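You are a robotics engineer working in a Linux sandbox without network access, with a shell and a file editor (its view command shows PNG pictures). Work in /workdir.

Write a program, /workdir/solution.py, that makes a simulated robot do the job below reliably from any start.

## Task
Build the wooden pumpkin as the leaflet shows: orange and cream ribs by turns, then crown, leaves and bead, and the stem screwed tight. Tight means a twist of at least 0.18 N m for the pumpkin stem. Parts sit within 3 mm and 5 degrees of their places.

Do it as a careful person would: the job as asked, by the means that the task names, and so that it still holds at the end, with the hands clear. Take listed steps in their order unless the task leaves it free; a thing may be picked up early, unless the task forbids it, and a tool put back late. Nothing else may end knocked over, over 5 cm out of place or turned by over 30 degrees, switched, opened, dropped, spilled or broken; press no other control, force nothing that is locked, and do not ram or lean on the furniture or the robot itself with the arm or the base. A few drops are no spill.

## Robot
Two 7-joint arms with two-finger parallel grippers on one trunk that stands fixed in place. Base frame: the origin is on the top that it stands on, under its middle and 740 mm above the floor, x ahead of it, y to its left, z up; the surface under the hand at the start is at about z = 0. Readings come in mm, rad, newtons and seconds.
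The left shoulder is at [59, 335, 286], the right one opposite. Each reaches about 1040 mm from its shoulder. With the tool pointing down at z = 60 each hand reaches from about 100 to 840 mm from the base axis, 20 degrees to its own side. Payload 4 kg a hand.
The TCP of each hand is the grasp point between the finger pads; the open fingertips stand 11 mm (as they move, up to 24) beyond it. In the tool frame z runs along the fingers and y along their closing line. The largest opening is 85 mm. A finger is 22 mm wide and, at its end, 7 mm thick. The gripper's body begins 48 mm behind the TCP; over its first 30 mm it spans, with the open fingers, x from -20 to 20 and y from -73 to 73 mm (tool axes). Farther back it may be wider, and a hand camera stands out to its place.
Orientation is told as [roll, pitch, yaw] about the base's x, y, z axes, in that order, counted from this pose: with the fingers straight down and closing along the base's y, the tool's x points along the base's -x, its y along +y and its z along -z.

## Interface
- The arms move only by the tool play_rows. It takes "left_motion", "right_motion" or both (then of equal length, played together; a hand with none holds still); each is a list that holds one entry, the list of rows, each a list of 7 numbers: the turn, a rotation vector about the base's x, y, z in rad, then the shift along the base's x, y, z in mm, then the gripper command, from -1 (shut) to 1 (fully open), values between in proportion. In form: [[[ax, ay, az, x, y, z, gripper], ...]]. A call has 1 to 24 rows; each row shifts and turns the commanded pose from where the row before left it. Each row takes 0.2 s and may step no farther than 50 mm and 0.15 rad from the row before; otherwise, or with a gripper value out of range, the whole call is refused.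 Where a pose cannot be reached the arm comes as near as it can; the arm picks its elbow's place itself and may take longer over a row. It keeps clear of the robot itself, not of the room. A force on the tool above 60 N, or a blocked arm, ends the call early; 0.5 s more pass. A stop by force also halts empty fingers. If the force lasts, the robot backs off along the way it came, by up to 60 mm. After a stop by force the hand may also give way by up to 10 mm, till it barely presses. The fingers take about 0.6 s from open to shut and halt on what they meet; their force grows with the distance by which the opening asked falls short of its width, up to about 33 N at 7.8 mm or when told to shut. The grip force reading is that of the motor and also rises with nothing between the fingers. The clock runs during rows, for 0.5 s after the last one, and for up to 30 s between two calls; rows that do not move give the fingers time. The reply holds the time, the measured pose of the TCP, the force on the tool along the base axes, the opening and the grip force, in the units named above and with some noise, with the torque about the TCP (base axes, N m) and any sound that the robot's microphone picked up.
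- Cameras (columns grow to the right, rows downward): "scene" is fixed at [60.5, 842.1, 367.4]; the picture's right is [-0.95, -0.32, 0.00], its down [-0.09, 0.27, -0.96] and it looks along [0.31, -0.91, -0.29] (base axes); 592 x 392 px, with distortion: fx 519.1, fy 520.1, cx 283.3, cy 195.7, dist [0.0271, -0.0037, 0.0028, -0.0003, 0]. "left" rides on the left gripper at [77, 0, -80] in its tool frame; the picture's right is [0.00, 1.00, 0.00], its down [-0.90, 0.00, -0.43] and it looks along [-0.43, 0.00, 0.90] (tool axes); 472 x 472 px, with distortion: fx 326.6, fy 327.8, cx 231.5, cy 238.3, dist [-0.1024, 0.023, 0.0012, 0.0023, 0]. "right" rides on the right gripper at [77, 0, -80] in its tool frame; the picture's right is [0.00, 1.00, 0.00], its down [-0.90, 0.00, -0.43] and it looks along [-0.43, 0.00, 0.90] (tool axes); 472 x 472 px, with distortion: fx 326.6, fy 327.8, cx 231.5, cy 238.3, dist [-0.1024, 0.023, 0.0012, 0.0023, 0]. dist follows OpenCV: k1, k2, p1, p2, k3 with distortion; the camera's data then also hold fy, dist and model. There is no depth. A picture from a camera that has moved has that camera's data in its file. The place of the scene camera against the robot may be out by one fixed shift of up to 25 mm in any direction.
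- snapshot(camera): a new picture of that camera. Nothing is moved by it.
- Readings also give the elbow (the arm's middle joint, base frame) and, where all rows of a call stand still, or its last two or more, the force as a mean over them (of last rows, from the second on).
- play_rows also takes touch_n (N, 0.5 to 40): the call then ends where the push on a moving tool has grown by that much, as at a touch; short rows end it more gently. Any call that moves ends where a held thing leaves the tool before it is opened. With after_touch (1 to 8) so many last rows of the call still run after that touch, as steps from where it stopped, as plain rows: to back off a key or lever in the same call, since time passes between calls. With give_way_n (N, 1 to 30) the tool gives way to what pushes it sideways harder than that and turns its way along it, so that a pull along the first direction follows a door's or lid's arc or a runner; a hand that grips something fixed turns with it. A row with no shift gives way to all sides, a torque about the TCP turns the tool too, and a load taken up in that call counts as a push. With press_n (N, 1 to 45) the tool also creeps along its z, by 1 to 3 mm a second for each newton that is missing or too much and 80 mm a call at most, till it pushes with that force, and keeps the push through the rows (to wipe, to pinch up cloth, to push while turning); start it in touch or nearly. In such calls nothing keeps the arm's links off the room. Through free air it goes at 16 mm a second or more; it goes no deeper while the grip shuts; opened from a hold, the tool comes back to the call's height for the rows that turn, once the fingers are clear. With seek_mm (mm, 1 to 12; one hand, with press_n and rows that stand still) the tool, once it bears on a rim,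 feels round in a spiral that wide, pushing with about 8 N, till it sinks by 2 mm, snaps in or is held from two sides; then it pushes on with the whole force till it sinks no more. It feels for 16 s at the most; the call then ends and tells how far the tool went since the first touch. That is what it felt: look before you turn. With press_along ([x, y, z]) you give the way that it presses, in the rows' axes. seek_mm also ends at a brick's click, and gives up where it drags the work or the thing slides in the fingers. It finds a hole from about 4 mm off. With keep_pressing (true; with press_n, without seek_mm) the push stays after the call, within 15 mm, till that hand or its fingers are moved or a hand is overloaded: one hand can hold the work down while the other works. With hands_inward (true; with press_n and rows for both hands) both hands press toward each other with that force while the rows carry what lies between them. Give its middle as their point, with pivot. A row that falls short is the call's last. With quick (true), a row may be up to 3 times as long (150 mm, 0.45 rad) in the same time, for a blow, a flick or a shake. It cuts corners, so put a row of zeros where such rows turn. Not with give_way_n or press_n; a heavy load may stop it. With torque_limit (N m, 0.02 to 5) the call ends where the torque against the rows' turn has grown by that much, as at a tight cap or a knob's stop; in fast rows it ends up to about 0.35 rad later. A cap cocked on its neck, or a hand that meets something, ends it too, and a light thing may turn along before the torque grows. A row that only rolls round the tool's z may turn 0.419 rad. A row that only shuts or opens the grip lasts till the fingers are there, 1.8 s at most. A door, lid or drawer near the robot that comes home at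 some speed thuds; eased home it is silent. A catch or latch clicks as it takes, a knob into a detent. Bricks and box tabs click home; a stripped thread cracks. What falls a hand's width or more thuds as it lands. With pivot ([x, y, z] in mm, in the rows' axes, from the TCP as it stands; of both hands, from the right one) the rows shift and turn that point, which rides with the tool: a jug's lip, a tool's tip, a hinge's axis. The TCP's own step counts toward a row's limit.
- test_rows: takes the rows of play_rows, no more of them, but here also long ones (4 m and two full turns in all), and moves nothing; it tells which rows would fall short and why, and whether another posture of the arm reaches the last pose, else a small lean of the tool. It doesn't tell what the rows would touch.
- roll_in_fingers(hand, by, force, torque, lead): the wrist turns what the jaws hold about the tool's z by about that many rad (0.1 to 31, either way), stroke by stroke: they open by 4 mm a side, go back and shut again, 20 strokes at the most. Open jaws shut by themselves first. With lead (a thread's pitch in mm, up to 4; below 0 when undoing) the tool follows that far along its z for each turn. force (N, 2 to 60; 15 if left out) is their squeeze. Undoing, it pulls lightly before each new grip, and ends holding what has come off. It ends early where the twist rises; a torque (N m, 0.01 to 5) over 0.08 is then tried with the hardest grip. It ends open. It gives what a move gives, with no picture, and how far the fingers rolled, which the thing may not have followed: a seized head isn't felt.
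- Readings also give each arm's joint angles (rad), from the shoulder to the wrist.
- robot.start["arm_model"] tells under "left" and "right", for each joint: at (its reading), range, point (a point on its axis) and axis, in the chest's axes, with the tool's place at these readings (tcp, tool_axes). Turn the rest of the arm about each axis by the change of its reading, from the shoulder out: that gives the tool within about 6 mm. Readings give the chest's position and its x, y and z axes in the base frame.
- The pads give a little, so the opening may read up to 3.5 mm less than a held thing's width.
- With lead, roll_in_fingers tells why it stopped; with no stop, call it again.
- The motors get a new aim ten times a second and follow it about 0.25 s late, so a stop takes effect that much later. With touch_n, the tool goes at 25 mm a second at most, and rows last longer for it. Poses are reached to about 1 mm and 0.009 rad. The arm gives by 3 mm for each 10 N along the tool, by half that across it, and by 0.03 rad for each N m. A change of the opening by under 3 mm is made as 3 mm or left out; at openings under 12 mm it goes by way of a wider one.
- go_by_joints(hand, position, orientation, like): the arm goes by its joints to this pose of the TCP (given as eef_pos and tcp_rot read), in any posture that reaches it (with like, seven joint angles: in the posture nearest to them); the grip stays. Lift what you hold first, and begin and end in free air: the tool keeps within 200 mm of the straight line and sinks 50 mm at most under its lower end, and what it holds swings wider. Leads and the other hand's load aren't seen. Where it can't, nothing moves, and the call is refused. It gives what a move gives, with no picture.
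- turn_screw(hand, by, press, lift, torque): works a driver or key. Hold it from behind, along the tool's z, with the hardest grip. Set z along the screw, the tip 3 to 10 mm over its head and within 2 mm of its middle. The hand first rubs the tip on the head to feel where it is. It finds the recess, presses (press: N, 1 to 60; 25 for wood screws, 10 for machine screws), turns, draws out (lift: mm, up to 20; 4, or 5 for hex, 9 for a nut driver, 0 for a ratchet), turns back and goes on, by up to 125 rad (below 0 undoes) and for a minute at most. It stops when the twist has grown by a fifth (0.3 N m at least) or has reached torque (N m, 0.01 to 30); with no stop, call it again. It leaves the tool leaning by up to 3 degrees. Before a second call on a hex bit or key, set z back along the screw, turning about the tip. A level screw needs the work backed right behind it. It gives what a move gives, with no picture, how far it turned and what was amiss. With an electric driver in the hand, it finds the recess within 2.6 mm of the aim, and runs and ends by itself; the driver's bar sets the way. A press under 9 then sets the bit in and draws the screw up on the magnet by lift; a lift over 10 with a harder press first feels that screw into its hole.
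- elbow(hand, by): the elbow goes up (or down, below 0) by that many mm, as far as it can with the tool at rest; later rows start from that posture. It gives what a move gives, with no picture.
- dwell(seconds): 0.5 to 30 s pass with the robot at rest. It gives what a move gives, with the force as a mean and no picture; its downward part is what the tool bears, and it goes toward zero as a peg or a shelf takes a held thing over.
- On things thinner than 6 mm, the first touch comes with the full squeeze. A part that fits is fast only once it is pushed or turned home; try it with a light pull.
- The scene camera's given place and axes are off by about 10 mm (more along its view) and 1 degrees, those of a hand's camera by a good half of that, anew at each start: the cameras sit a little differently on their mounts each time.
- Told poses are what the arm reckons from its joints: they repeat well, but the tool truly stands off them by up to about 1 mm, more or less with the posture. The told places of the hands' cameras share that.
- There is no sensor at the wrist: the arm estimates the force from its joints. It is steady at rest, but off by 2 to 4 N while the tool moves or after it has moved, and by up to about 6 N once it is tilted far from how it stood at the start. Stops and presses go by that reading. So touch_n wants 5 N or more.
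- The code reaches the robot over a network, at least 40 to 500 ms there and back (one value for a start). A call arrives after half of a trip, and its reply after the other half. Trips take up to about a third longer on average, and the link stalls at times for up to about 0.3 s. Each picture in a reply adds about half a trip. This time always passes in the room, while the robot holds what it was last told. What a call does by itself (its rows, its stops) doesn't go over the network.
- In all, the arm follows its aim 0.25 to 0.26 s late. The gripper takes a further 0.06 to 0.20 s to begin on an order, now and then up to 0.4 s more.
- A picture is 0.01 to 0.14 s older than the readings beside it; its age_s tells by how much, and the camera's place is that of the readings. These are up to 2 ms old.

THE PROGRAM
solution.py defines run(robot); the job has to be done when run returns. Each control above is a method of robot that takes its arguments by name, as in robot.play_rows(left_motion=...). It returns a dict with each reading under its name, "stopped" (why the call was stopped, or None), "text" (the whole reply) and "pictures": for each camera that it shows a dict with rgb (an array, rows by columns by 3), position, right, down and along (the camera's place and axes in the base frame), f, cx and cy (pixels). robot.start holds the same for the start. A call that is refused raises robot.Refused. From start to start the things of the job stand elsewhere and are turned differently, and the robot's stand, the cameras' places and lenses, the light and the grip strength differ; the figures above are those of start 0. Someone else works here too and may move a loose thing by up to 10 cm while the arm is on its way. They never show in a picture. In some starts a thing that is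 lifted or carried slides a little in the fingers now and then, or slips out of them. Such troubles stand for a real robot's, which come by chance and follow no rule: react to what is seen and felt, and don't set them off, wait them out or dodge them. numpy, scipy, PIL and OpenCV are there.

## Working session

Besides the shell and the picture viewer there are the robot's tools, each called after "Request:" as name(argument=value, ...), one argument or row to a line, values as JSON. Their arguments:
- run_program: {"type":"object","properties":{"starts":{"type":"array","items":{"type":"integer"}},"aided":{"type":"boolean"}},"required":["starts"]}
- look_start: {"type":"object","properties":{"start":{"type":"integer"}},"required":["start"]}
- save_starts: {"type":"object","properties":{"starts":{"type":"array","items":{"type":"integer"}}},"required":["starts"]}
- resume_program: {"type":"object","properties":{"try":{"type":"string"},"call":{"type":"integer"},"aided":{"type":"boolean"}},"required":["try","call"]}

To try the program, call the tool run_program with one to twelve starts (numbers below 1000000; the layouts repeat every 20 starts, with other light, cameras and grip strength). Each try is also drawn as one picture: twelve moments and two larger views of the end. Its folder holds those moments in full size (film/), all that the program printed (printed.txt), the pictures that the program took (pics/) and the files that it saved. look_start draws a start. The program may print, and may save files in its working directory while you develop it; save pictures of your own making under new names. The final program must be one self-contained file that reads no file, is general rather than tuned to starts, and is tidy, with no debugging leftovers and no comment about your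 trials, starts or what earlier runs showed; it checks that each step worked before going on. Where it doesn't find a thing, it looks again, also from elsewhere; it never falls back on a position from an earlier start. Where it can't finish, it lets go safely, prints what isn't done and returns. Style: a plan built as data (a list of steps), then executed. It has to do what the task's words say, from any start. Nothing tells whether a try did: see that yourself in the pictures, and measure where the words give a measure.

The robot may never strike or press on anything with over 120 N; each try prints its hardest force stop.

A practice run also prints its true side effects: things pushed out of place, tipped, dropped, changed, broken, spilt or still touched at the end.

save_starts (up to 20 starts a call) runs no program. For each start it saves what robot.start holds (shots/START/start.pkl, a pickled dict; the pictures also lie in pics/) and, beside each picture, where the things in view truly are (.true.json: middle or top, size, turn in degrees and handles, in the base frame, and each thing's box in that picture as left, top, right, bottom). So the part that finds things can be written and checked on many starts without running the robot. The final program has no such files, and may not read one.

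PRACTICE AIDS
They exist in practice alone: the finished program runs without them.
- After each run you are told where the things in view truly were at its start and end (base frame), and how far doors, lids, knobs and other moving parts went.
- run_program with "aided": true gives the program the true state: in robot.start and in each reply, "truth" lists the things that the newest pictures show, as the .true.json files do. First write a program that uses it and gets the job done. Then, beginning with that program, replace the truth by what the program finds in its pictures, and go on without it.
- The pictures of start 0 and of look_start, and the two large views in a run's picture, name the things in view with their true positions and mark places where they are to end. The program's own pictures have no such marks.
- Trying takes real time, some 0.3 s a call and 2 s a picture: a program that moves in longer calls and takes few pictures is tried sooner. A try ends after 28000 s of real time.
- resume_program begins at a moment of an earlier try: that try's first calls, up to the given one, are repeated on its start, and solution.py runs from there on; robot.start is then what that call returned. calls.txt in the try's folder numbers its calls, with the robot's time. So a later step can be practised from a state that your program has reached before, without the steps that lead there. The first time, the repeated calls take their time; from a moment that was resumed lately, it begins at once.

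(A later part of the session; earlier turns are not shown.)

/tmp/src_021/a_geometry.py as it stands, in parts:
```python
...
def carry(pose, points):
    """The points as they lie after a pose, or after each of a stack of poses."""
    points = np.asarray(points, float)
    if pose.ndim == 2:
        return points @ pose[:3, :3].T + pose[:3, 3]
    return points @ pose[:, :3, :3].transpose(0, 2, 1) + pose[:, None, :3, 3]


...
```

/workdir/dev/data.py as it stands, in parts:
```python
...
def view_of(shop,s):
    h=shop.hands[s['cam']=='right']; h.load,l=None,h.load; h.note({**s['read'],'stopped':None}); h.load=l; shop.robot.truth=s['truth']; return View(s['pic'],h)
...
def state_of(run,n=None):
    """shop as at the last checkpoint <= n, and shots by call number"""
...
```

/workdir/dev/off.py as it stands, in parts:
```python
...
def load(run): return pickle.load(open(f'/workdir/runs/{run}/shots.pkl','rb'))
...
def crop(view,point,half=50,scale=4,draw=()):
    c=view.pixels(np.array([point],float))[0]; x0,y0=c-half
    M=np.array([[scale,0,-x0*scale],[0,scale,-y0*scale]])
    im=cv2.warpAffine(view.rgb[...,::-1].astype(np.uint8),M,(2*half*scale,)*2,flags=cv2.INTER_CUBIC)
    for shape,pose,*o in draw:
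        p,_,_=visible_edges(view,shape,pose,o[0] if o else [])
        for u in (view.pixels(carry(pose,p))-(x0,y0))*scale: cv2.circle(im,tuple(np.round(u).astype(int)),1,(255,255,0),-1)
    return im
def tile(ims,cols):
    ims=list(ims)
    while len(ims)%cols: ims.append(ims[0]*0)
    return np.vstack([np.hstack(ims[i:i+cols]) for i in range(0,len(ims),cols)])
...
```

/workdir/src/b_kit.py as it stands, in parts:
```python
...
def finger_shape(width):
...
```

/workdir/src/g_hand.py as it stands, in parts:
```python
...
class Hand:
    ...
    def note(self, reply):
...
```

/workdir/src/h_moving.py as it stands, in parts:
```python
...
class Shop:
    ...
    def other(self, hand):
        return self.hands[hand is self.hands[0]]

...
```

```bash
cd /workdir && cat src/k_fitting.py src/l_plan.py dev/spy.py dev/data.py dev/sum.py dev/mock.py
```

```text
# ------------------------------------------------------------------ taking, passing and fitting parts

def close_on(shop, thing, hand, grasp):
    """Brings a hand to a part, by a last look at it, and shuts the fingers on it."""
    hand.grip(grasp.opening)
    travel(shop, hand, thing.pose @ grasp.pose @ STAND_OFF)
    if thing.support not in shop.hands:
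        measure(shop, thing.support or thing, hand.look())
    tool = thing.pose @ grasp.pose
    hand.glide(tool @ shift(z=-32))
    if hand.move(tool, step=5, touch_n=9) and apart(hand.pose, tool) > 4:
        raise Lost(thing)
    hand.grip(0)
    log("   gripped", hand.width, grasp.width, hand.force)
    if abs(hand.width - grasp.width) > 0.2 * grasp.width + 2:
        hand.grip(grasp.opening)
        raise Lost(thing)


def take(shop, thing, move):
    """Takes a part from the bench, its rack or the other hand."""
    hand, grasp, support = move.hand, move.grasp, thing.support
    close_on(shop, thing, hand, grasp)
    pose, place = thing.pose, inv(hand.pose) @ thing.pose
    closing = turn(*np.cross(place[:3, :3] @ grasp.pose[:3, 1], (0, 1, 0)))
    thing.put(shift(y=-(closing @ place @ grasp.pose)[1, 3]) @ closing @ place, hand)
    hand.load, hand.grasp = thing, grasp
    if support in shop.hands:
        let_go(support)
    else:
        way = way_out(thing, pose, support, hand.aim)
        hand.glide(way[1], step=5)
        hand.glide(way[-1])


def let_go(hand):
    hand.load = None
    hand.grip(min(hand.width + 10, 85))
    hand.glide(hand.aim @ STAND_OFF)


def pass_on(shop, thing, move):
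    travel(shop, move.hand, move.goal.pose @ inv(thing.place))
    know_hold(shop, move.hand, move.hand.look())
    take(shop, thing, move.goal.taker)


def set_down(shop, thing, move):
    hand, pose = move.hand, move.goal.pose
    travel(shop, hand, way_out(thing, pose, None, pose @ inv(thing.place))[-1])
    know_hold(shop, hand, hand.look())
    hand.glide(shift(z=8) @ pose @ inv(thing.place), step=10)
    hand.move(shift(z=-10) @ hand.aim, step=2, touch_n=6)
    thing.put(pose)
    let_go(hand)
    measure(shop, thing, hand.look())


def steer(hand, tip, goal):
    """Brings a point of the load over a goal. The joints stick, so it goes by what they read."""
    for _ in range(3):
        error = (goal - carry(hand.load.pose, tip))[:2]
        if norm(error) < 0.35:
            break
        hand.glide(shift(*error * (0.9 if norm(error) > 1 else 0.7)) @ hand.aim)


def height_over(seat, hand):
    return (inv(seat) @ hand.load.pose)[2, 3]


def sink(hand, seat, height, force=7):
    """Lowers the load toward a height over its seat till it is held up. Tells how high it is then."""
    stopped = hand.move(shift(z=height - height_over(seat, hand)) @ hand.aim, step=2, touch_n=force)
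    log("      sink to", round(height, 1), carry(inv(seat) @ hand.load.pose, RIB_TABS).ravel() - RIB_TABS.ravel() if hand.load.shape is RIB else (inv(seat) @ hand.load.pose)[:3, 3], hand.force, bool(stopped))
    return height_over(seat, hand)


def feel_for_hole(hand):
    """Slides a part that bears on the rod's end round until the rod finds its hole. Tells whether it did."""
    stopped = hand.play([hand.aim] * 2, press_n=8, press_along=[0, 0, -1], seek_mm=3)
    hand.aim = hand.pose
    log("      seek", hand.force, stopped)
    return "it sank" in str(stopped)


def sight_pumpkin(shop, hand):
    view = hand.look()
    measure(shop, shop.base, view)
    return view


def enter(shop, hand, place, offset):
    """One try at lowering the load into its place, aiming beside it by the offset. Tells whether it went in."""
    thing = hand.load
    tip, entry = (RIB_TABS.mean(0), TAB_LENGTH) if thing.shape is RIB else (np.zeros(3), ROD_TOP - place[2, 3])
    if hand.move(shift(z=entry + 12) @ shop.base.pose @ place @ inv(thing.place), step=5, touch_n=8):
        return False
    check_hold(shop, hand, sight_pumpkin(shop, hand))
    seat = shop.base.pose @ place
    if hand.move(seat @ shift(*offset, entry + 3) @ inv(thing.place), step=3, touch_n=7):
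        return False
    steer(hand, tip, carry(seat @ shift(*offset), tip))
    if thing.shape is RIB:
        height = sink(hand, seat, -5)
        return abs(sink(hand, seat, -3, 10) if 1.5 < height < TAB_WEDGE else height) < 2.5
    if sink(hand, seat, entry - 10) > entry - 3.3 and not feel_for_hole(hand):
        return False
    end = 8 if thing.shape is CROWN else -2.5
    return thing.shape is STEM or height_over(seat, hand) < end + 4 or sink(hand, seat, end, 12) < end + 6


# Each try: the offset to aim at, and whether the other hand first looks at the load.
TRIES = [((0, 0), False), ((0, 0), True), ((0, 1.2), False), ((0, -1.2), False), ((1.2, 0), True), ((-1.2, 0), False),
         ((-1.2, 1.4), False), ((1.2, -1.4), True), ((1.2, 1.4), False), ((-1.2, -1.4), False)]


def fit_part(shop, thing, move):
    """Brings the held part to its place on the pumpkin and leaves it there."""
    hand, place = move.hand, move.goal.place

    def hover():
        seat = shop.base.pose @ place
        return way_out(thing, seat, shop.base, seat @ inv(thing.place))[-1]

    above = shift(z=ROD_TOP + 20 - carry(hover() @ thing.place, thing.shape.points)[:, 2].min()) @ hover()
    high = thing.shape is RIB and room_along(shop, hand, [above], hand.width, shop.around(hand), carried_points(hand)) > 5
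    travel(shop, hand, above if high else hover())
    know_hold(shop, hand, sight_pumpkin(shop, hand))
    travel(shop, hand, hover())
    thing.seat = move.goal
    for offset, look_first in TRIES:
        if look_first and thing.shape is RIB:
            look_over_load(shop, hand)
        if enter(shop, hand, place, offset):
            break
        hand.glide(shift(z=14) @ hand.aim, hover(), step=7)
    else:
        raise Failed(f"the {thing.name} does not go in")
    thing.put(place, shop.base)
    let_go(hand)
    if not sits(shop, thing, sight_pumpkin(shop, hand)):
        raise Lost(thing)


def bring(shop, thing, places):
    """Brings a part to one of its places on the pumpkin, by as many moves as it takes."""
    while thing.support is not shop.base:
        move = next_move(shop, thing, [Spot(place, shop.base) for place in places(shop, thing)])
        log(thing.name, move.hand.side, "cost", round(move.cost, 2), "to", "hand" if move.goal.taker else "base" if move.goal.support else move.goal.place[:3, 3], "call", shop.robot.n, "t", shop.robot.last["time"], "cpu", round(time.process_time()))
        if move.hand.load is None:
            thing.seat = thing.support and Spot(thing.place, thing.support)
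            take(shop, thing, move)
        (pass_on if move.goal.taker else fit_part if move.goal.support else set_down)(shop, thing, move)
        checkpoint(shop, thing.name)


def turning_grip(shop, part, angle):
    """The hand and the grasp with which a part on the rod is best turned clockwise by this angle."""
    options = []
    for hand in shop.hands:
        for grasp in filter(lambda grasp: grasp.fits, part.grasps):
            start, end = (part.pose @ turn(z=-way) @ grasp.pose for way in (0, angle))
            cost = effort(hand, np.array([start, end]))[0].sum() + grasp.cost
            if np.isfinite(cost):
                options.append((cost, hand, grasp, [start @ STAND_OFF, start, end, end @ STAND_OFF]))
    for _, hand, grasp, corners in sorted(options, key=lambda option: option[0]):
        if room_along(shop, hand, corners, grasp.opening, shop.around(hand, [part])) > 1:
            return hand, grasp
    raise NoWay(f"no hand has room to turn the {part.name}")


def roll(hand, angle, step, **options):
    """Rolls the hand about its fingers, following the thread's lead when it turns forward."""
    parts = np.linspace(0, angle, 1 + int(np.ceil(abs(angle) / step)))[1:]
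    return hand.play([hand.aim @ shift(z=LEAD * max(part, 0)) @ turn(z=part) for part in parts], **options)


def tighten(shop, stem):
    """Screws the stem down, stroke by stroke, until the twist has risen well past what is asked."""
    hand, grasp = turning_grip(shop, stem, STROKE)
    close_on(shop, stem, hand, grasp)
    for stroke in range(20):
        start = hand.pose
        stopped = roll(hand, STROKE, 0.14, torque_limit=TWIST)
        log("   stroke", stroke, -turn_between(start, hand.pose)[2], hand.pose[:3, 3], hand.width, hand.force, hand.moment, stopped)
        if stopped:
            break
        hand.grip(grasp.opening)
        roll(hand, -STROKE, 0.4)
        log("      open", hand.moment)
        hand.grip(0)
    probe_twist(shop, hand)
    let_go(hand)
    stem.seat = Spot(shift(z=-4) @ stem.place, shop.base)
    sits(shop, stem, sight_pumpkin(shop, hand))


# ------------------------------------------------------------------ the plan

def withdraw(shop, hand):
    """Draws a hand back from close quarters: a load straight up, empty fingers back the way they point."""
    if room_along(shop, hand, [hand.pose], hand.width, shop.around(hand), carried_points(hand)) < 10:
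        hand.move(shift(z=60) @ hand.aim if hand.load else hand.aim @ shift(z=-60), step=6)


def persist(shop, action, tries=8):
    """Does something until it has worked, setting things right after each mishap."""
    lost = []
    while True:
        try:
            while lost:
                find_again(shop, lost[-1])
                lost.pop()
            return action()
        except Failed as mishap:
            log("MISHAP", repr(mishap), "call", shop.robot.n)
            checkpoint(shop, "mishap")
            tries -= 3 if isinstance(mishap, NoWay) else 1
            if tries <= 0:
                raise
            if isinstance(mishap, Lost) and mishap.thing not in lost:
                lost.append(mishap.thing)
            withdraw(shop, shop.working)


def survey(shop):
    """Finds everything on the bench, and how the hands' cameras sit."""
    for hand in shop.hands:
        outward = np.sign(hand.arm.shoulder[1])
        hand.glide(shift(z=50) @ hand.aim, step=30)
        hand.swing_to(flat(375, outward * 240, outward * radians(30), 430) @ DOWN)
    views = []
    for lookout in LOOKOUTS:
        for hand in shop.hands:
            views += look_round(hand, lookout)
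            hand.tint = bench_tint([view for view in views if view.hand is hand])
        if size_up(shop, views, ["leaflet", "base", "orange rack", "cream rack"]):
            break
    else:
        raise NoWay("the leaflet, the base and the racks are not all to be seen")
    for hand in reversed(shop.hands):
        persist(shop, partial(calibrate, shop, hand))
    size_up(shop, views, ["leaflet"])
    for name in ("orange rack", "cream rack", "crown", "large leaf", "small leaf", "bead", "stem"):
        persist(shop, partial(search, shop, shop.things[name], views))


def free_slots(shop, rib):
    """The slots in which this rib keeps the colours by turns."""
    taken = {round(yaw_of(part.place) / SLOT_ANGLE) % 10: part.colours for part in shop.room.on(shop.base)}
    return [turn(z=slot * SLOT_ANGLE) for slot in range(10) if slot not in taken
            and all((colours == rib.colours) == ((slot - other) % 2 == 0) for other, colours in taken.items())]


def on_rod(height, reference="orange rib 1", angles=range(0, 360, 15)):
    """The places on the rod at this height, pointing at these angles from a part that is already fitted."""
    return lambda shop, part: [flat(0, 0, yaw_of(shop.things[reference].place) + radians(angle), height) for angle in angles]


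Step = namedtuple("Step", "action part details")
PLAN = [
    *(Step(bring, f"{colour} rib {number}", [free_slots]) for colour in ("orange", "cream") for number in range(1, 6)),
    Step(bring, "crown", [on_rod(134)]),
    Step(bring, "large leaf", [on_rod(146, "orange rib 1", range(206, 566, 72))]),
    Step(bring, "small leaf", [on_rod(154, "large leaf", [131])]),
    Step(bring, "bead", [on_rod(162)]),
    Step(bring, "stem", [on_rod(180)]),
    Step(tighten, "stem", []),
]


def stand_clear(shop):
    """Puts down whatever a hand still holds and takes both hands away from the work."""
    for hand in shop.hands:
        with suppress(Failed, shop.robot.Refused):
            withdraw(shop, hand)
            if thing := hand.load:
                stops = free_stops(shop, thing, [*thing.restings, shift(z=-thing.shape.low[2])])
                if move := choose_move(shop, thing, None, stops, holds_of(shop, thing, None)):
                    set_down(shop, thing, move)
            rest(shop, hand)


def run(robot):
    robot = Spy(robot)
    try:
        shop, to_do = Shop(robot) if "STATE" not in globals() else resumed_shop(robot, STATE_N, STATE), list(PLAN)
        try:
            if "STATE" not in globals():
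                survey(shop)
                checkpoint(shop, "surveyed")
            while to_do and not globals().get("SURVEY_ONLY"):
                action, part, details = to_do[0]
                persist(shop, partial(action, shop, shop.things[part], *details))
                to_do.pop(0)
        except (Failed, robot.Refused) as reason:
            print(f"Stopped: {reason}. Not done:", ", ".join(f"{step.action.__name__} {step.part}" for step in to_do))
            log("STOPPED", reason)
            robot.save()
        if shop.room.wall is not None:
            stand_clear(shop)
    finally:
        robot.save()


# ---- dev only
import pickle, time
np.set_printoptions(precision=2, suppress=True, linewidth=200)
class Spy:
    def __init__(s, robot):
        s._r = robot; s.start = robot.start; s.Refused = robot.Refused; s.shots = []; s.calls = []; s.states = {}; s.where = {}; s.n = 0; s.truth = robot.start.get('truth'); s.last = robot.start
        s.shots += [dict(cam=c, pic=p, truth=s.truth, n=0, read={k: v for k, v in robot.start.items() if k != 'pictures'}) for c, p in robot.start.get('pictures', {}).items()]
    def __getattr__(s, name):
        def call(**k):
            r = getattr(s._r, name)(**k); s.n += 1
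            if name == 'snapshot':
                s.truth = r.get('truth') or []; s.watch()
                s.shots.append(dict(cam=k['camera'], pic=r['pictures'][k['camera']], truth=s.truth, n=s.n, read={k: v for k, v in s.last.items() if k not in ('pictures', 'arm_model')}))
            elif name != 'test_rows':
                s.last = r; s.calls.append((s.n, name, k, {a: b for a, b in r.items() if a not in ('pictures', 'text')}))
                if r.get('stopped') and 'as much as was asked' not in r['stopped']: log(f'   [{s.n}] {name} STOPPED:', r['stopped'][:300])
                if 'sound' in r['text'] or 'heard' in r['text']: log(f'   [{s.n}] SOUND', [l for l in r['text'].split('\n') if 'sound' in l or 'heard' in l])
            return r
        return call
    def watch(s):
        for t in s.truth:
            if 'rib' not in t['name']:
                old = s.where.get(t['name']); c = np.array([*t['centre'], t['yaw']]); s.where[t['name']] = (s.n, c)
                if old and max(old[1][2], c[2]) < (100 if 'base' in t['name'] else 30) and (norm(old[1][:2] - c[:2]) > 4 or 'base' in t['name'] and abs(old[1][3] - c[3]) > 2): log('   MOVED', t['name'], old, s.n, c)
    def save(s):
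        pickle.dump(s.calls, open('calls.pkl', 'wb'))
        pickle.dump(s.shots, open('shots.pkl', 'wb'))

def dev_state(shop):
    L = lambda a: None if a is None else np.asarray(a).tolist()
    return dict(things={n: (L(t.place), None if t.support is None else getattr(t.support, 'name', None) or t.support.side) for n, t in shop.things.items()},
                seats={n: t.seat and (L(t.seat.place), t.seat.support.name) for n, t in shop.things.items()}, bench=L(shop.room.bench), tints=[L(h.tint) for h in shop.hands],
                hands={h.side: (L(h.aim), h.opening, L(h.mounting), h.calibrated, L(h.rest), L(h.camera), h.load and h.load.name, h.grasp and [L(h.grasp.pose), *h.grasp[1:]]) for h in shop.hands},
                wall=L(shop.room.wall), working=shop.working.side, start={k: shop.robot.start[k] for k in ('arm_model', 'chest position')},
                extra={k: L(v) for k, v in vars(shop).items() if k in ('top',)})
def checkpoint(shop, name=''):
    shop.robot.states[shop.robot.n] = dev_state(shop); pickle.dump(shop.robot.states, open('states.pkl', 'wb'))
    log('checkpoint', shop.robot.n, name, 't', shop.robot.last.get('time'))
def log(*a):
    with open('log.txt', 'a') as f: print(*a, file=f)
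def resumed_shop(robot, n, st):
    robot.n = n; r = robot.start = dict(robot.start); r.update(st['start']); r.update(robot._r.dwell(seconds=0.5)); robot.n += 1; r.update(st['start'])
    r['pictures'] = {s: dict(rgb=np.zeros((4, 4, 3)), right=[1, 0, 0], down=[0, 1, 0], along=[0, 0, 1], position=[0, 0, 0], f=1, cx=0, cy=0) for s in ('left', 'right')}
    shop = Shop(robot); A = lambda a: None if a is None else np.array(a)
    by = {**shop.things, **{h.side: h for h in shop.hands}, None: None}
    for n, (p, s) in st['things'].items(): shop.things[n].put(A(p), by[s])
    for h in shop.hands:
        a, h.opening, m, h.calibrated, r, c, l, g = st['hands'][h.side]; h.grasp = g and Grasp(A(g[0]), *g[1:]); h.aim, h.mounting, h.rest, h.camera, h.load = A(a), A(m), A(r), A(c), by[l]
    for n, v in st['seats'].items(): shop.things[n].seat = v and Spot(A(v[0]), by[v[1]])
    for h, t in zip(shop.hands, st['tints']): h.tint = A(t)
    shop.room.bench = A(st['bench']); shop.room.wall = A(st['wall']); shop.working = by[st['working']]
    for k, v in st.get('extra', {}).items(): setattr(shop, k, A(v))
    return shop

TRUE_NAMES = {'crown': 'crown disc', 'bead': 'wooden bead', 'stem': 'pumpkin stem', 'base': 'pumpkin base'}
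def true_offset(shop, hand, pose, thing=None):
    thing = thing or hand.load
    if thing.shape is RACK: pose, thing = pose @ RACK_SEATS[2], shop.room.on(thing)[0] if shop.room.on(thing) else thing
    middle = carry(pose, thing.shape.middle)
    tr = min([t for t in shop.robot.truth or [] if t['name'] == TRUE_NAMES.get(thing.name, thing.name.rstrip(' 12345'))], key=lambda t: norm(t['centre'] - middle), default=None)
    if tr is None: return 'TRUE ?'
    R = np.eye(3) if hand is None else hand.pose[:3, :3].T
    return f"TRUE {R @ (tr['centre'] - middle)} tilt {tr['tilt']} (mine {np.degrees(np.arccos(min(1, pose[2, 2]))):.1f}) yaw {tr['yaw']} (mine {np.degrees(yaw_of(pose)):.1f})"

def probe_twist(shop, hand):
    start = hand.pose
    def say(what):
        hand.wait(1.0); log('      probe', what, 'rolled', round(-turn_between(start, hand.pose)[2], 3), 'aim', round(-turn_between(start, hand.aim)[2], 3), hand.moment, hand.force, hand.width)
    def see():
        shop.robot.snapshot(camera=hand.side); log('      truth', [(t['name'], t['centre'], t['yaw']) for t in shop.robot.truth if 'rib' not in t['name'] and t['centre'][2] > 50])
    say('stop'); see()
    for k in range(8):
        roll(hand, 0.04, 0.02); say(k)
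        if k % 2: see()
    for k in range(4):
        roll(hand, -0.02, 0.02); say('back')
exec(open('/workdir/dev/off.py').read())
RUNS=[f'019_start{s}' for s in (101,104,105,106,109,110,111,112,114,116,118,119)]+['014_start0','014_start2','014_start3','014_start8','015_start7','018_start13','009_start15','011_start17']+[f'020_start{s}' for s in (121,124,126,128,129,130,131,133,137,139)]
TRUTHS=pickle.load(open('/workdir/dev/truths.pkl','rb'))
class FakeRobot:
    Refused=KeyError; n=0; last={'time':0}; truth=[]
    def __init__(s,d): s.start=d
def survey_of(run):
    S=load(run); d=dict(S[0]['read']); d['pictures']={s['cam']:s['pic'] for s in S[:3]}
    shop=Shop(FakeRobot(d))
    P=truth_poses(TRUTHS[int(run.split('start')[1])%20])
    return shop,[view_of(shop,s) for s in S[3:13]],P
def view_of(shop,s):
    h=shop.hands[s['cam']=='right']; h.load,l=None,h.load; h.note({**s['read'],'stopped':None}); h.load=l; shop.robot.truth=s['truth']; return View(s['pic'],h)
_spy=open('/workdir/dev/spy.py').read(); exec(_spy[_spy.index('TRUE_NAMES ='):]); log=print; checkpoint=lambda *a:None
def state_of(run,n=None):
    """shop as at the last checkpoint <= n, and shots by call number"""
    S=load(run); ST=pickle.load(open(f'/workdir/runs/{run}/states.pkl','rb')); k=max(k for k in ST if n is None or k<=n); st=ST[k]
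    d=dict(S[0]['read']); d['pictures']={s['cam']:s['pic'] for s in S[:3]}; shop=Shop(FakeRobot(d)); A=lambda a: None if a is None else np.array(a)
    C=[c for c in pickle.load(open(f'/workdir/runs/{run}/calls.pkl','rb')) if c[0]<=k]
    by={**shop.things, **{h.side: h for h in shop.hands}, None: None}
    for h in shop.hands: h.note({**C[-1][3]})
    for nm,(p,s) in st['things'].items(): shop.things[nm].put(A(p),by[s])
    for h,t in zip(shop.hands,st['tints']):
        a,h.opening,m,h.calibrated,r,c,l,g=st['hands'][h.side]; h.grasp=g and Grasp(A(g[0]),*g[1:]); h.aim,h.mounting,h.rest,h.camera,h.load,h.tint=A(a),A(m),A(r),A(c),by[l],A(t)
    for nm,v in st['seats'].items(): shop.things[nm].seat=v and Spot(A(v[0]),by[v[1]])
    shop.room.bench=A(st['bench']); shop.room.wall=A(st['wall']); shop.working=by[st['working']]
    return shop,{s['n']:s for s in S}
import sys,re,glob
for run in sys.argv[1:]:
  for d in sorted(glob.glob(f'/workdir/runs/{run}*')):
    L=open(d+'/log.txt').read().split('\n'); out=[]; cur=None
    for l in L:
        m=re.match(r'(\w[\w ]*?) (left|right) cost (\S+) to (.*) call (\d+) t (\S+)',l)
        if m: out.append(f"\n  {m[1].replace('orange rib ','o').replace('cream rib ','c')} {m[2][0]} c{m[3]} {'' if m[4]=='base' else m[4]} @{m[5]}:"); continue
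        m=re.match(r'\s+sink to (\S+) \[(.*?)\] .* (True|False)',l)
        if m: v=m[2].split(); out.append(f" ({float(v[0]):.1f},{float(v[1]):.1f},{float(v[2]):.1f})"); continue
        if l.startswith('MISHAP') or l.startswith('STOPPED') or 'MOVED' in l or 'SOUND' in l or 'STOPPED' in l or 'seek' in l: out.append(' | '+l.strip()[:130])
        if l.startswith('   sits'): out.append(' sits'+re.sub(r'^   sits [a-z ]+?( \d)? (\d\.\d+) .*',r'\2',l))
    print(d.split('/')[-1],''.join(out))
# kinematic mock: plans the whole job for true layouts (optionally with things moved), no vision, no physics
exec(open('/workdir/dev/data.py').read())
LOG=[]
def log(*a): LOG.append(' '.join(map(str,a)))
def play(self,poses,**o):
    if len(poses): self.aim=self.pose=poses[-1]; self.robot.last['time']+=0.2*len(poses)+0.7
    self.width=self.opening if self.opening else getattr(self,'gw',6)
    if 'torque_limit' in o:
        self.strokes=getattr(self,'strokes',0)+1
        if self.strokes>10: return 'torque'
Hand.play=play; Hand.twisted=False; Hand.look=lambda s:None; Hand.wait=lambda s,*a:None
measure=lambda *a:None; check_hold=lambda *a:True; true_offset=lambda *a:''; probe_twist=lambda *a:None; sits=lambda *a:True
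_close=close_on
def close_on(shop,thing,hand,grasp): hand.gw=grasp.width; _close(shop,thing,hand,grasp)
def enter(shop,hand,place,offset): hand.move(shop.base.pose@place@inv(hand.load.place)); return True
def mock_shop(s):
    d=pickle.load(open(f'/workdir/shots/{s%20}/start.pkl','rb')); FakeRobot.last={'time':0}; shop=Shop(FakeRobot(d)); P=truth_poses(TRUTHS[s%20])
    for n,p in P.items(): shop.things[n].put(p)
    u=-P['cream rack'][:3,1]; mid=P['cream rack'][:3,3]+P['cream rack'][:3,0]*290.5; v=np.cross((0,0,1),u)
    shop.room.wall=np.append(u,u@mid+475); shop.room.bench=anticlockwise(np.array([mid+a*u+b*v for a,b in ((-365,-700),(480,-700),(480,700),(-365,700))])[:,:2])
    choose_rests(shop)
    for h in shop.hands: h.aim=h.pose=h.arm.forward(h.rest[None])[0][0]
    return shop
def brief():
    L=[l.split(' call')[0] if ' cost ' in l else '<'+l[:70]+'>' for l in LOG if ' cost ' in l or l.startswith(('MISHAP','NOTE'))]
    return ' '.join(l.replace('orange rib ','o').replace('cream rib ','c').replace(' left cost ','L').replace(' right cost ','R').replace(' to base','').replace(' to ','>').replace(' leaf','') for l in L)
def mock_run(shop,steps=None):
    try:
        for action,part,details in steps or PLAN: persist(shop,partial(action,shop,shop.things[part],*details),tries=3)
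        return 'ok'
    except Failed as e: return 'FAILED '+str(e)
if __name__=='__main__':
  for s in map(int,sys.argv[1:]):
    LOG.clear(); shop=mock_shop(s); t0=time.time(); res=mock_run(shop)
    print(s,res,round(time.time()-t0),'s sim',round(shop.robot.last['time']),'|',brief(),flush=True)
```

```bash
cd /workdir && export OMP_NUM_THREADS=1; python dev/sum.py 022_start151 022_start158 022_start167 022_start155 | cut -c1-420; grep -n "cream rib 4" runs/022_start151/log.txt | head -3
```

```text
022_start151 
  o1 l c2.85  @104: (0.8,-0.3,-0.3) sits0.97
  o2 l c1.35  @129: (0.5,-0.3,0.1) sits0.91
  o3 l c0.93  @152: (-0.0,0.1,0.3) sits0.93
  o4 l c0.75  @175: (0.3,0.4,0.6) sits0.98
  o5 l c2.29  @200: (1.4,-0.6,-0.4) sits0.86
  c1 r c1.0  @227: (-1.0,0.2,0.5) sits0.83
  c2 r c0.33  @251: (0.2,-0.3,-0.6) sits0.99
  c3 r c0.49  @274: (0.5,-0.1,8.6) (0.2,0.2,0.4) sits0.99
  c4 r c0.81  @314: (0.5,-0.0,9.6) (-0.2,-0.6,8.2) (0.5,1.0,7.9) (-0.1,-1.5,8.2) (1.7,-0.6,8.2) (-0.4,0.7,8.3) (-1.7,1.4,8.3) (1.6,-1.1,8.4) (1.5,0.9,8.2) (-1.2,-1.2,8.2) | MISHAP Failed('the cream rib 4 does not go in') call 431
  c4 r c0.42  @431: (-0.2,-0.7,8.4) (0.6,0.1,8.6) (-0.6,1.0,8.1) (0.3,-0.9,8.1) (2.2,0.3,-0.6) sits0.99
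  c5 r c4.86  @494: (-1.4,-0.6,5.4) (0.1,-0.3,0.7) sits0.99
  crown l c2.78  @533: (-0.2,0.1,39.6) (-0.7,0.1,7.7) sits0.98
  large leaf l c1.43  @560: (-0.8,-0.1,27.5) (-0.9,-0.0,0.0) sits1.0
  small leaf r c5.08  @588: (-0.7,-0.0,20.0) (-0.1,-0.8,0.1) sits0.72 | MISHAP Lost('the small leaf is not where it was') call 612 sits0.8 | MISHAP NoWay('the small leaf is not to be found') call 692 | MISHAP NoWay('the small leaf is not to be found') call 765 | MISHAP NoWay('the small leaf is not to be found') call 842 | STOPPED the small leaf is not to be found
022_start158 
  o1 l c1.27  @110: (-0.4,0.6,-0.1) sits0.92
  o2 l c0.4  @136: (-0.1,0.4,4.0) (-0.0,0.2,0.1) sits0.99
  o3 l c0.63  @160: (0.0,-0.1,4.8) (-0.2,-0.1,4.7) (-0.0,-0.4,5.8) (-0.5,0.6,5.4) (-0.2,-0.6,6.0) (0.2,-0.2,6.4) (-0.3,-0.5,8.6) (-0.5,0.9,1.4) sits1.0
  o4 l c0.84  @245: (0.9,-0.2,0.5) sits0.99
  o5 l c1.79  @271: (-0.5,-0.2,0.4) sits0.99
  c1 l c0.25  @295: (-0.4,-0.1,-0.0) sits0.99
  c2 l c0.27  @318: (-0.3,0.4,-0.0) sits0.99
  c3 l c0.36  @343: (0.2,0.5,-0.4) sits1.0
  c4 l c0.94  @366: (0.4,0.2,0.7) sits0.99
  c5 l c2.02  @390: (0.3,0.2,-0.3) sits0.99
  crown l c0.51  @414: (-0.3,0.2,40.1) (-0.0,0.4,8.3) sits0.91
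  large leaf l c6.69  @439: (0.1,-0.0,27.5) (0.4,-0.3,0.2) sits0.96
  small leaf l c4.38  @464: (0.3,0.5,19.3) (0.2,0.5,-0.1) sits0.96 | MISHAP NoWay('no hand has a way to move the bead') call 489 | MISHAP NoWay('no hand has a way to move the bead') call 489 | MISHAP NoWay('no hand has a way to move the bead') call 489 | STOPPED no hand has a way to move the bead
022_start167 
  o1 r c1.66  @105: (-0.6,-0.4,4.2) (-0.5,-0.4,-0.2) sits0.95
  o2 r c1.2  @128: (-0.1,0.2,-0.8) sits0.96
  o3 r c1.48  @150: (0.1,0.2,8.5) (-0.4,0.4,9.0) (0.6,1.9,8.7) (-0.1,-1.2,8.3) (1.3,-0.7,9.1) (-0.9,-1.1,9.3) (-0.5,1.1,9.0) (1.5,-1.6,8.7) (0.9,1.3,8.7) (-0.6,-1.1,8.4) | MISHAP Failed('the orange rib 3 does not go in') call 254
  o3 r c1.08  @254: (-0.3,-0.8,8.3) (0.1,-0.1,8.7) (-0.7,1.2,7.9) (-0.5,-1.0,7.5) (0.9,-0.1,8.9) (-1.1,-0.3,8.8) (-1.6,1.9,8.8) (1.4,-0.7,5.4) (2.1,0.8,0.3) sits1.0
  o4 r c1.87  @345: (0.1,0.3,4.8) (-0.3,0.2,0.2) sits0.99
  o5 r c3.64  @369: (0.3,0.1,7.8) (0.1,-0.2,-0.4) sits1.0
  c1 r c1.14  @405: (-1.2,-0.4,4.0) (-1.3,-0.2,3.9) (-0.0,0.1,1.5) (-0.0,0.1,1.5) sits0.99
  c2 r c1.18  @445: (-0.3,-0.2,4.6) (-0.2,-0.1,-0.2) sits1.0
  c3 r c1.3  @472: (-0.6,-0.3,5.0) (-0.7,-0.3,5.1) (-0.4,-0.2,6.8) (-1.3,0.8,5.9) (-0.6,-1.2,6.6) (1.2,-0.0,10.4) (-1.8,-0.2,5.8) (-1.8,0.4,5.5) (1.6,-2.1,10.1) (0.9,1.9,10.0) (-1.3,-0.7,1.1) sits0.99
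  c4 r c2.48  @597: (-0.5,0.0,8.1) (0.2,0.2,0.3) sits0.99
  c5 r c7.48  @636: (1.7,-0.1,-0.5) sits1.0
  crown r c2.65  @658: (0.6,0.1,40.7) (0.0,-0.3,7.6) sits0.96
  large leaf r c1.48  @684: (-0.0,0.2,28.2) (-0.0,-0.7,1.2) sits0.92
  small leaf r c1.86  @708: (0.6,-0.1,20.1) (0.2,-0.1,0.3) sits1.0
  bead r c3.75  @733: (-0.5,0.3,20.8) | [755] play_rows STOPPED: stopped in row 2 (right hand): it sank and bears again, or is held from two sides; the commanded pose is  | seek [-0.7  0.5  0.2] stopped in row 2 (right hand): it sank and bears again, or is held from two sides; the commanded pose is now sits1.0
  stem r c7.25 [130.56 161.22  14.57] @759:
  stem r c5.88 [ 350. -150.    0.] @778:
  stem r c0.97  @797: (0.4,0.7,1.0) | seek [ 4.2 -0.1  5.8] None (0.5,0.8,1.1) | seek [3.2 2.  6. ] None (0.5,1.3,0.7) sits0.87 | [890] play_rows STOPPED: stopped in row 7 (right hand): the torque grew by the amount asked; the commanded pose is now the measure | MOVED pumpkin base (838, array([ 258., -361.,   92.,  146.])) 892 [ 257. -358.   92.  137.] | MISHAP Lost('the base is not where it was') call 924 | [940] pl
022_start155 
  o1 r c1.39  @106: (-0.3,-0.9,9.6) (0.2,-0.1,1.4) sits0.99
  o2 r c0.89  @144: (-0.5,-0.1,9.3) (-0.2,0.3,0.6) sits0.99
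  o3 r c0.41  @180: (-0.2,0.3,8.1) (0.1,0.7,8.1) (1.0,-1.6,8.0) (0.9,0.6,-0.2) sits1.0
  o4 r c0.35  @250: (0.1,0.0,-0.4) sits1.0
  o5 r c0.39  @273: (-0.3,-0.2,9.2) (0.2,-0.3,0.3) sits0.99
  c1 r c0.91  @314: | MISHAP Lost('the cream rib 1 is not where it was') call 323 | [324] play_rows STOPPED: stopped in row 1 (right hand): the held thing left the tool; the commanded pose is now the measured one sits0.28 | MISHAP NoWay('the cream rib 1 is not to be found') call 397 | MISHAP NoWay('the cream rib 1 is not to be found') call 466 | MISHAP NoWay('the cream rib 1 is not to be found') call 538 | STOPPED th
152:cream rib 4 right cost 0.81 to base call 314 t 531.3 cpu 57
156:   hold cream rib 4 0.93 54 [-0.95  0.28  0.01] [1.87 0.   1.29] width 6.1 TRUE [ 0.26 -0.26  1.53] tilt 2 (mine 0.1) yaw 70.0 (mine 70.0)
157:   hold cream rib 4 0.84 49 [-0.    0.27  0.  ] [1.92 0.   0.84] width 6.1 TRUE [-0.69 -0.25  1.54] tilt 2 (mine 0.1) yaw 70.0 (mine 70.1)
```

```bash
cd /workdir && sed -n 152,300p runs/022_start151/log.txt | grep -v "^   measure" | cut -c1-190 | awk 'NR<75'
```

```text
cream rib 4 right cost 0.81 to base call 314 t 531.3 cpu 57
   gripped 6.1 6 [ 1.6 -1.5  1.5]
   hold cream rib 4 0.93 54 [-0.95  0.28  0.01] [1.87 0.   1.29] width 6.1 TRUE [ 0.26 -0.26  1.53] tilt 2 (mine 0.1) yaw 70.0 (mine 70.0)
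   hold cream rib 4 0.84 49 [-0.    0.27  0.  ] [1.92 0.   0.84] width 6.1 TRUE [-0.69 -0.25  1.54] tilt 2 (mine 0.1) yaw 70.0 (mine 70.1)
   hold cream rib 4 0.95 56 [-0.79  0.17 -0.38] [-0.06  0.    0.87] width 6.1 TRUE [-0.33 -0.66  2.4 ] tilt 2 (mine 0.1) yaw 70.0 (mine 70.0)
   hold cream rib 4 0.84 49 [0.   0.16 0.  ] [0.11 0.   0.64] width 6.1 TRUE [-1.12 -0.65  2.02] tilt 2 (mine 0.1) yaw 70.0 (mine 70.0)
      sink to -5 [ 0.45 -0.02  9.63  0.74  0.06  9.7 ] [ 1.4 -2.6  2.5] True
   hold cream rib 4 0.93 143 [ 3.51 -0.97  1.5 ] [ -0.   -32.19  -0.  ] width 6.1 TRUE [-2.58  0.23  0.64] tilt 8 (mine 8.3) yaw -180.0 (mine 179.9)
   side base 0.0 0 [ 0.   -0.13  0.41]
   hold cream rib 4 0.87 52 [ 0.4  -0.11 -0.75] [-0.32  0.   -0.9 ] width 6.1 TRUE [-3.29 -0.41  1.49] tilt 0 (mine 0.2) yaw 70.0 (mine 69.9)
   hold cream rib 4 0.92 54 [ 0.  -0.1 -0. ] [-0.14  0.   -0.31] width 6.1 TRUE [-2.89 -0.41  0.74] tilt 0 (mine 0.2) yaw 70.0 (mine 69.8)
      sink to -5 [-0.21 -0.63  8.25 -0.15 -0.6   8.27] [ 3.4 -1.3 -0.4] True
   hold cream rib 4 0.87 52 [ 0.21  0.09 -1.13] [-0.21  0.   -0.13] width 6.1 TRUE [-4.18 -0.72  1.76] tilt 1 (mine 0.2) yaw 70.0 (mine 70.0)
   hold cream rib 4 0.86 51 [0.  0.1 0. ] [-0.08 -0.    0.28] width 6.1 TRUE [-3.97 -0.72  0.63] tilt 1 (mine 0.2) yaw 70.0 (mine 69.9)
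      sink to -5 [0.54 0.96 7.89 0.43 0.87 7.86] [ 0.8 -0.5  2.8] True
   hold cream rib 4 0.86 50 [0.05 0.11 1.45] [-0.06  0.    0.08] width 6.1 TRUE [-3.83 -0.4  -1.35] tilt 1 (mine 0.2) yaw 70.0 (mine 69.9)
   hold cream rib 4 0.86 51 [0.  0.1 0. ] [-0.2 -0.   0. ] width 6.1 TRUE [-3.78 -0.39  0.1 ] tilt 1 (mine 0.2) yaw 70.0 (mine 69.9)
      sink to -5 [-0.07 -1.48  8.2  -0.21 -1.58  8.17] [ 0.4 -2.2  0.4] True
   hold cream rib 4 0.92 146 [-0.72 -0.44 -0.23] [ 0.   -9.89 -0.  ] width 6.1 TRUE [-1.87  0.14  0.97] tilt 7 (mine 7.8) yaw -180.0 (mine -180.0)
   side base 1.0 24 [2.6  1.07 0.61]
   hold cream rib 4 0.9 52 [ 0.91 -0.09 -0.83] [-0.29  0.   -0.64] width 6.1 TRUE [-3.2  -0.49  1.86] tilt 1 (mine 0.4) yaw 70.0 (mine 69.7)
   hold cream rib 4 0.85 50 [ 0.   -0.07 -0.  ] [-0.03  0.   -0.51] width 6.1 TRUE [-2.29 -0.5   1.03] tilt 1 (mine 0.4) yaw 70.0 (mine 69.7)
      sink to -5 [ 1.74 -0.61  8.25  1.38 -0.84  8.16] [ 1.8 -0.4  1.7] True
   hold cream rib 4 0.93 54 [ 0.17 -0.2  -0.11] [ 0.74  0.   -0.4 ] width 6.1 TRUE [-3.42 -0.46  0.84] tilt 1 (mine 0.3) yaw 70.0 (mine 69.7)
   hold cream rib 4 0.92 54 [-0.  -0.2 -0. ] [ 0.8  0.  -0.4] width 6.1 TRUE [-3.25 -0.46  0.73] tilt 1 (mine 0.3) yaw 70.0 (mine 69.7)
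      sink to -5 [-0.42  0.72  8.32 -0.42  0.66  8.32] [ 0.8 -1.5 -0.9] True
   hold cream rib 4 0.91 53 [-0.11 -0.07  0.65] [ 0.18  0.   -0.41] width 6.1 TRUE [-2.98 -0.48  0.14] tilt 1 (mine 0.2) yaw 70.0 (mine 69.7)
   hold cream rib 4 0.9 53 [-0.   -0.09 -0.  ] [ 0.04 -0.   -0.39] width 6.1 TRUE [-3.09 -0.47  0.79] tilt 1 (mine 0.2) yaw 70.0 (mine 69.7)
      sink to -5 [-1.74  1.42  8.28 -1.73  1.28  8.28] [ 1.1 -0.2  1.8] True
   hold cream rib 4 0.9 130 [-0.17 -0.04 -0.08] [ -0.   -10.56  -0.  ] width 6.1 TRUE [-1.82 -0.11  0.28] tilt 6 (mine 6.9) yaw 180.0 (mine 179.9)
   side base 0.7 147 [ 4.42 -1.26  2.73]
   hold cream rib 4 0.93 55 [ 0.03  0.12 -0.2 ] [-1.06  0.    0.  ] width 6.1 TRUE [-2.79 -0.68  1.08] tilt 1 (mine 0.2) yaw 70.0 (mine 69.7)
   hold cream rib 4 0.93 55 [-0.    0.13  0.  ] [-1.03 -0.   -0.  ] width 6.1 TRUE [-2.76 -0.69  0.88] tilt 1 (mine 0.2) yaw 70.0 (mine 69.7)
      sink to -5 [ 1.63 -1.14  8.38  1.59 -1.46  8.37] [ 2.4 -2.9 -0.8] True
   hold cream rib 4 0.93 57 [-0.46  0.11 -2.41] [ 1.01 -0.    1.56] width 6.1 TRUE [-2.06  0.01  3.46] tilt 1 (mine 0.3) yaw 70.0 (mine 69.6)
   hold cream rib 4 0.88 51 [-0.    0.15  0.  ] [ 1.48 -0.    0.8 ] width 6.1 TRUE [-2.52 -0.02  1.06] tilt 1 (mine 0.2) yaw 70.0 (mine 69.7)
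      sink to -5 [1.5  0.88 8.16 1.47 0.88 8.15] [ 1.  -1.3  1.3] True
   hold cream rib 4 0.95 57 [-0.31  0.07 -2.5 ] [-0.09 -0.    1.01] width 6.1 TRUE [-2.09 -0.38  2.73] tilt 1 (mine 0.3) yaw 70.0 (mine 69.6)
   hold cream rib 4 0.86 51 [0.   0.12 0.  ] [ 0.46 -0.    0.25] width 6.1 TRUE [-2.41 -0.41  0.23] tilt 1 (mine 0.2) yaw 70.0 (mine 69.7)
      sink to -5 [-1.23 -1.16  8.19 -1.22 -1.28  8.19] [ 0.5 -0.2  2. ] True
MISHAP Failed('the cream rib 4 does not go in') call 431
checkpoint 431 mishap t 810.5
cream rib 4 right cost 0.42 to base call 431 t 810.5 cpu 248
   hold cream rib 4 0.91 62 [-2.12 -0.35 -1.3 ] [ 0.69 -0.    1.29] width 6.1 TRUE [-0.08 -0.13  1.41] tilt 1 (mine 0.2) yaw 70.0 (mine 69.6)
   hold cream rib 4 0.85 50 [ 0.   -0.36  0.  ] [ 0.51 -0.   -0.5 ] width 6.1 TRUE [-2.21 -0.12  0.12] tilt 1 (mine 0.2) yaw 70.0 (mine 69.7)
   hold cream rib 4 0.93 55 [ 0.16  0.22 -2.4 ] [-2.54  0.    0.97] width 6.1 TRUE [-2.11 -0.83  2.97] tilt 1 (mine 0.1) yaw 70.0 (mine 69.6)
   hold cream rib 4 0.95 55 [-0.    0.27 -0.  ] [-2.04  0.    0.51] width 6.1 TRUE [-1.95 -0.86  0.58] tilt 1 (mine 0.1) yaw 70.0 (mine 69.6)
      sink to -5 [-0.17 -0.71  8.37  0.05 -0.29  8.42] [ 2.4 -0.4 -0.3] True
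   hold cream rib 4 0.91 132 [-0.25 -0.22  0.07] [-0.   -5.15 -0.  ] width 6.1 TRUE [-1.64 -0.15  0.12] tilt 6 (mine 6.6) yaw 180.0 (mine 179.8)
   side base 0.81 171 [ 4.91 -1.25  2.58]
   hold cream rib 4 0.97 57 [-1.29 -0.08 -1.67] [1.06 0.   0.47] width 6.1 TRUE [-0.46 -0.58  2.2 ] tilt 1 (mine 0.4) yaw 70.0 (mine 69.6)
   hold cream rib 4 0.88 51 [ 0.   -0.08  0.  ] [ 1.38  0.   -0.  ] width 6.1 TRUE [-1.75 -0.57  0.53] tilt 1 (mine 0.4) yaw 70.0 (mine 69.7)
      sink to -5 [ 0.6   0.08  8.6  -0.13 -0.3   8.42] [-0.4 -0.9  1.1] True
   hold cream rib 4 0.95 56 [ 0.47 -0.31 -2.81] [-1.34  0.    0.11] width 6.1 TRUE [-2.52 -0.56  3.46] tilt 1 (mine 0.1) yaw 70.0 (mine 69.7)
   hold cream rib 4 0.92 54 [ 0.   -0.24  0.  ] [-0.66  0.   -0.27] width 6.1 TRUE [-2.04 -0.6   0.66] tilt 1 (mine 0.1) yaw 70.0 (mine 69.7)
      sink to -5 [-0.59  1.02  8.12 -0.72  1.29  8.09] [ 1.2 -2.   1.6] True
   hold cream rib 4 0.93 54 [-0.73  0.11 -2.38] [-0.38  0.    1.15] width 6.1 TRUE [-1.53 -0.79  2.36] tilt 1 (mine 0.1) yaw 70.0 (mine 69.7)
   hold cream rib 4 0.86 50 [ 0.    0.14 -0.  ] [-0.04  0.    0.41] width 6.1 TRUE [-2.25 -0.81 -0.02] tilt 1 (mine 0.1) yaw 70.0 (mine 69.7)
      sink to -5 [ 0.29 -0.91  8.12  0.18 -0.67  8.09] [ 1.9 -2.   0.5] True
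   hold cream rib 4 0.95 138 [ 0.54 -0.32  0.13] [ 0.   -6.87 -0.  ] width 6.1 TRUE [-1.88 -0.46  0.39] tilt 6 (mine 6.5) yaw 180.0 (mine 179.7)
   side base 0.81 161 [ 6.95 -3.02  6.36]
   hold cream rib 4 0.95 56 [-0.3  -0.04  0.16] [-0.1  -0.   -0.07] width 6.1 TRUE [-2.31 -0.21 -0.1 ] tilt 1 (mine 0.4) yaw 69.0 (mine 69.3)
   hold cream rib 4 0.95 56 [ 0.   -0.05 -0.  ] [-0.16 -0.   -0.11] width 6.1 TRUE [-2.6  -0.21  0.05] tilt 1 (mine 0.4) yaw 69.0 (mine 69.3)
      sink to -5 [ 2.2   0.26 -0.64  2.45  0.31 -0.57] [ 2.9 -1.2  2. ] True
   sits cream rib 4 0.99 105 [0.77 0.05 1.48] [ 0.68 12.59 -0.09] TRUE [-0.48  0.55 -0.74] tilt 0 (mine 0.1) yaw 69.0 (mine 69.5)
checkpoint 494 cream rib 4 t 971.4
cream rib 5 right cost 4.86 to base call 494 t 971.4 cpu 383
   gripped 6.1 6 [ 1.1 -0.9  0.8]
   hold cream rib 5 0.95 58 [ 1.78 -1.02 -0.82] [ 1.43 -0.   -0.59] width 6.1 TRUE [-0.65  0.79  1.64] tilt 0 (mine 0.1) yaw -146.0 (mine -146.3)
   hold cream rib 5 0.91 64 [ 0.   -0.97  0.  ] [ 2.48 -0.    0.41] width 6.1 TRUE [1.13 0.78 0.83] tilt 0 (mine 0.2) yaw -146.0 (mine -146.4)
   hold cream rib 5 0.95 58 [ 1.98 -0.08 -0.51] [-0.74  0.   -0.95] width 6.1 TRUE [-0.24  0.6   0.76] tilt 0 (mine 0.1) yaw -147.0 (mine -146.5)
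   hold cream rib 5 0.9 64 [ 0.   -0.03  0.  ] [-0.05  0.    0.54] width 6.1 TRUE [1.74 0.58 0.25] tilt 0 (mine 0.1) yaw -147.0 (mine -146.6)
      sink to -5 [-1.35 -0.55  5.37 -1.5  -0.26  5.33] [ 4.3 -1.7  1.4] True
   hold cream rib 5 0.92 123 [ 2.28  0.2  -0.31] [ 0.   -4.07  0.  ] width 6.1 TRUE [-0.89  0.9   0.25] tilt 0 (mine 0.3) yaw -146.0 (mine -146.2)
```

```bash
cd /workdir && export OMP_NUM_THREADS=1; cat dev/off.py; cat > dev/q1.py <<'E'
# list side looks: shots taken by a hand while the other holds a rib
exec(open('/workdir/dev/data.py').read())
import glob
out=[]
for d in sorted(glob.glob('/workdir/runs/02[12]*')):
    run=d.split('/')[-1]; S=load(run); n=[]
    for s in S[3:]:
        o='left' if s['cam']=='right' else 'right'
        if 4<s['read'][o+'_width']<8 and s['read'][o+'_gripper_force']>10: n.append(s['n'])
    print(run,n)
E
python dev/q1.py
```

```text
import glob,pickle,sys,time,json
for f in sorted(glob.glob('/workdir/src/*.py')): exec(compile(open(f).read(),f,'exec'))
exec(open('/workdir/dev/stub.py').read())
np.set_printoptions(precision=2, suppress=True, linewidth=200)
def load(run): return pickle.load(open(f'/workdir/runs/{run}/shots.pkl','rb'))
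def tool_of(s):
    r=s['read']; P=shift(*r[s['cam']+'_eef_pos']); P[:3,:3]=Rotation.from_euler('xyz',r[s['cam']+'_tcp_rot']).as_matrix()@DOWN[:3,:3]; return P
def mount(t,deg): return nudge(np.r_[t,radians(deg)])
def crop(view,point,half=50,scale=4,draw=()):
    c=view.pixels(np.array([point],float))[0]; x0,y0=c-half
    M=np.array([[scale,0,-x0*scale],[0,scale,-y0*scale]])
    im=cv2.warpAffine(view.rgb[...,::-1].astype(np.uint8),M,(2*half*scale,)*2,flags=cv2.INTER_CUBIC)
    for shape,pose,*o in draw:
        p,_,_=visible_edges(view,shape,pose,o[0] if o else [])
        for u in (view.pixels(carry(pose,p))-(x0,y0))*scale: cv2.circle(im,tuple(np.round(u).astype(int)),1,(255,255,0),-1)
    return im
def tile(ims,cols):
    ims=list(ims)
    while len(ims)%cols: ims.append(ims[0]*0)
    return np.vstack([np.hstack(ims[i:i+cols]) for i in range(0,len(ims),cols)])
#M0={'left':mount([1.38,2.16,8.42],[-.22,.47,-.01]),'right':mount([-3.48,.47,6.52],[.42,-.06,-.37])}
#def named(run): return {s['name']:View(s['pic'],M0.get(s['cam'],np.eye(4))) for s in load(run)}
def ortho(v,P,xr,yr,z,res,gain=1.5,step=10,outline=None):
    X,Y=np.meshgrid(np.arange(*xr,res),np.arange(yr[1],yr[0],-res)); im=v.sample(np.float32(v.rgb),v.pixels(carry(P,np.stack([X,Y,0*X+z],-1))))
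    im=np.ascontiguousarray(np.clip(im[...,::-1]*gain,0,255).astype(np.uint8))
    for a in range(int(np.ceil(xr[0]/step))*step,int(xr[1]),step):
        x=int(round((a-xr[0])/res)); im[:,x]=im[:,x]*.75+50; cv2.putText(im,str(a),(x+1,10),0,.35,(255,255,255))
    for b in range(int(np.floor(yr[0]/step))*step+step,int(yr[1]),step):
        y=int(round((yr[1]-b)/res)); im[y]=im[y]*.75+50; cv2.putText(im,str(b),(1,y-1),0,.35,(255,255,255))
    if outline is not None: cv2.polylines(im,[np.round(np.c_[outline[:,0]-xr[0],yr[1]-outline[:,1]]/res).astype(np.int32)],True,(255,255,0),1)
    return im
021_start140 [160, 183, 294]
021_start142 [162]
021_start143 [249, 287, 308, 346, 397, 432, 458, 496, 551, 580, 627, 672]
021_start147 [213, 248, 272, 307, 360, 409, 433, 450, 474, 511, 536, 555, 580, 617, 642, 661, 686]
021_start148 [229, 276, 428, 446]
021_start153 [370]
022_start141 [248, 308, 340]
022_start144 [278, 341]
022_start151 [300, 339, 369, 403, 448, 481, 519]
022_start152 [163, 197, 230, 276, 416, 458, 498, 538]
022_start154 [301]
022_start155 [131, 169, 205, 236, 300]
022_start156 [331]
022_start158 [185, 215]
022_start160 [217]
022_start163 []
022_start167 [173, 200, 228, 267, 291, 323, 392, 432, 499, 532, 564, 621]
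022_start168 []
```

```bash
cd /workdir && export OMP_NUM_THREADS=1; cat > dev/q2.py <<'E'
exec(open('/workdir/dev/data.py').read())
ims=[]
for run,n in [('022_start151',339),('022_start151',519),('022_start167',173),('022_start167',499),('022_start158',185),('022_start155',205)]:
    shop,S=state_of(run,n); s=S[n]; v=view_of(shop,s)
    h=shop.other(v.hand); h.load=None; h.note({**s['read'],'stopped':None})
    im=crop(v,carry(h.pose,(0,0,10)),120,2,[(finger_shape(6),h.pose)])
    ims.append(im)
cv2.imwrite('/tmp/a.png',tile(ims,3))
E
python dev/q2.py
```

```text
(no output)
```

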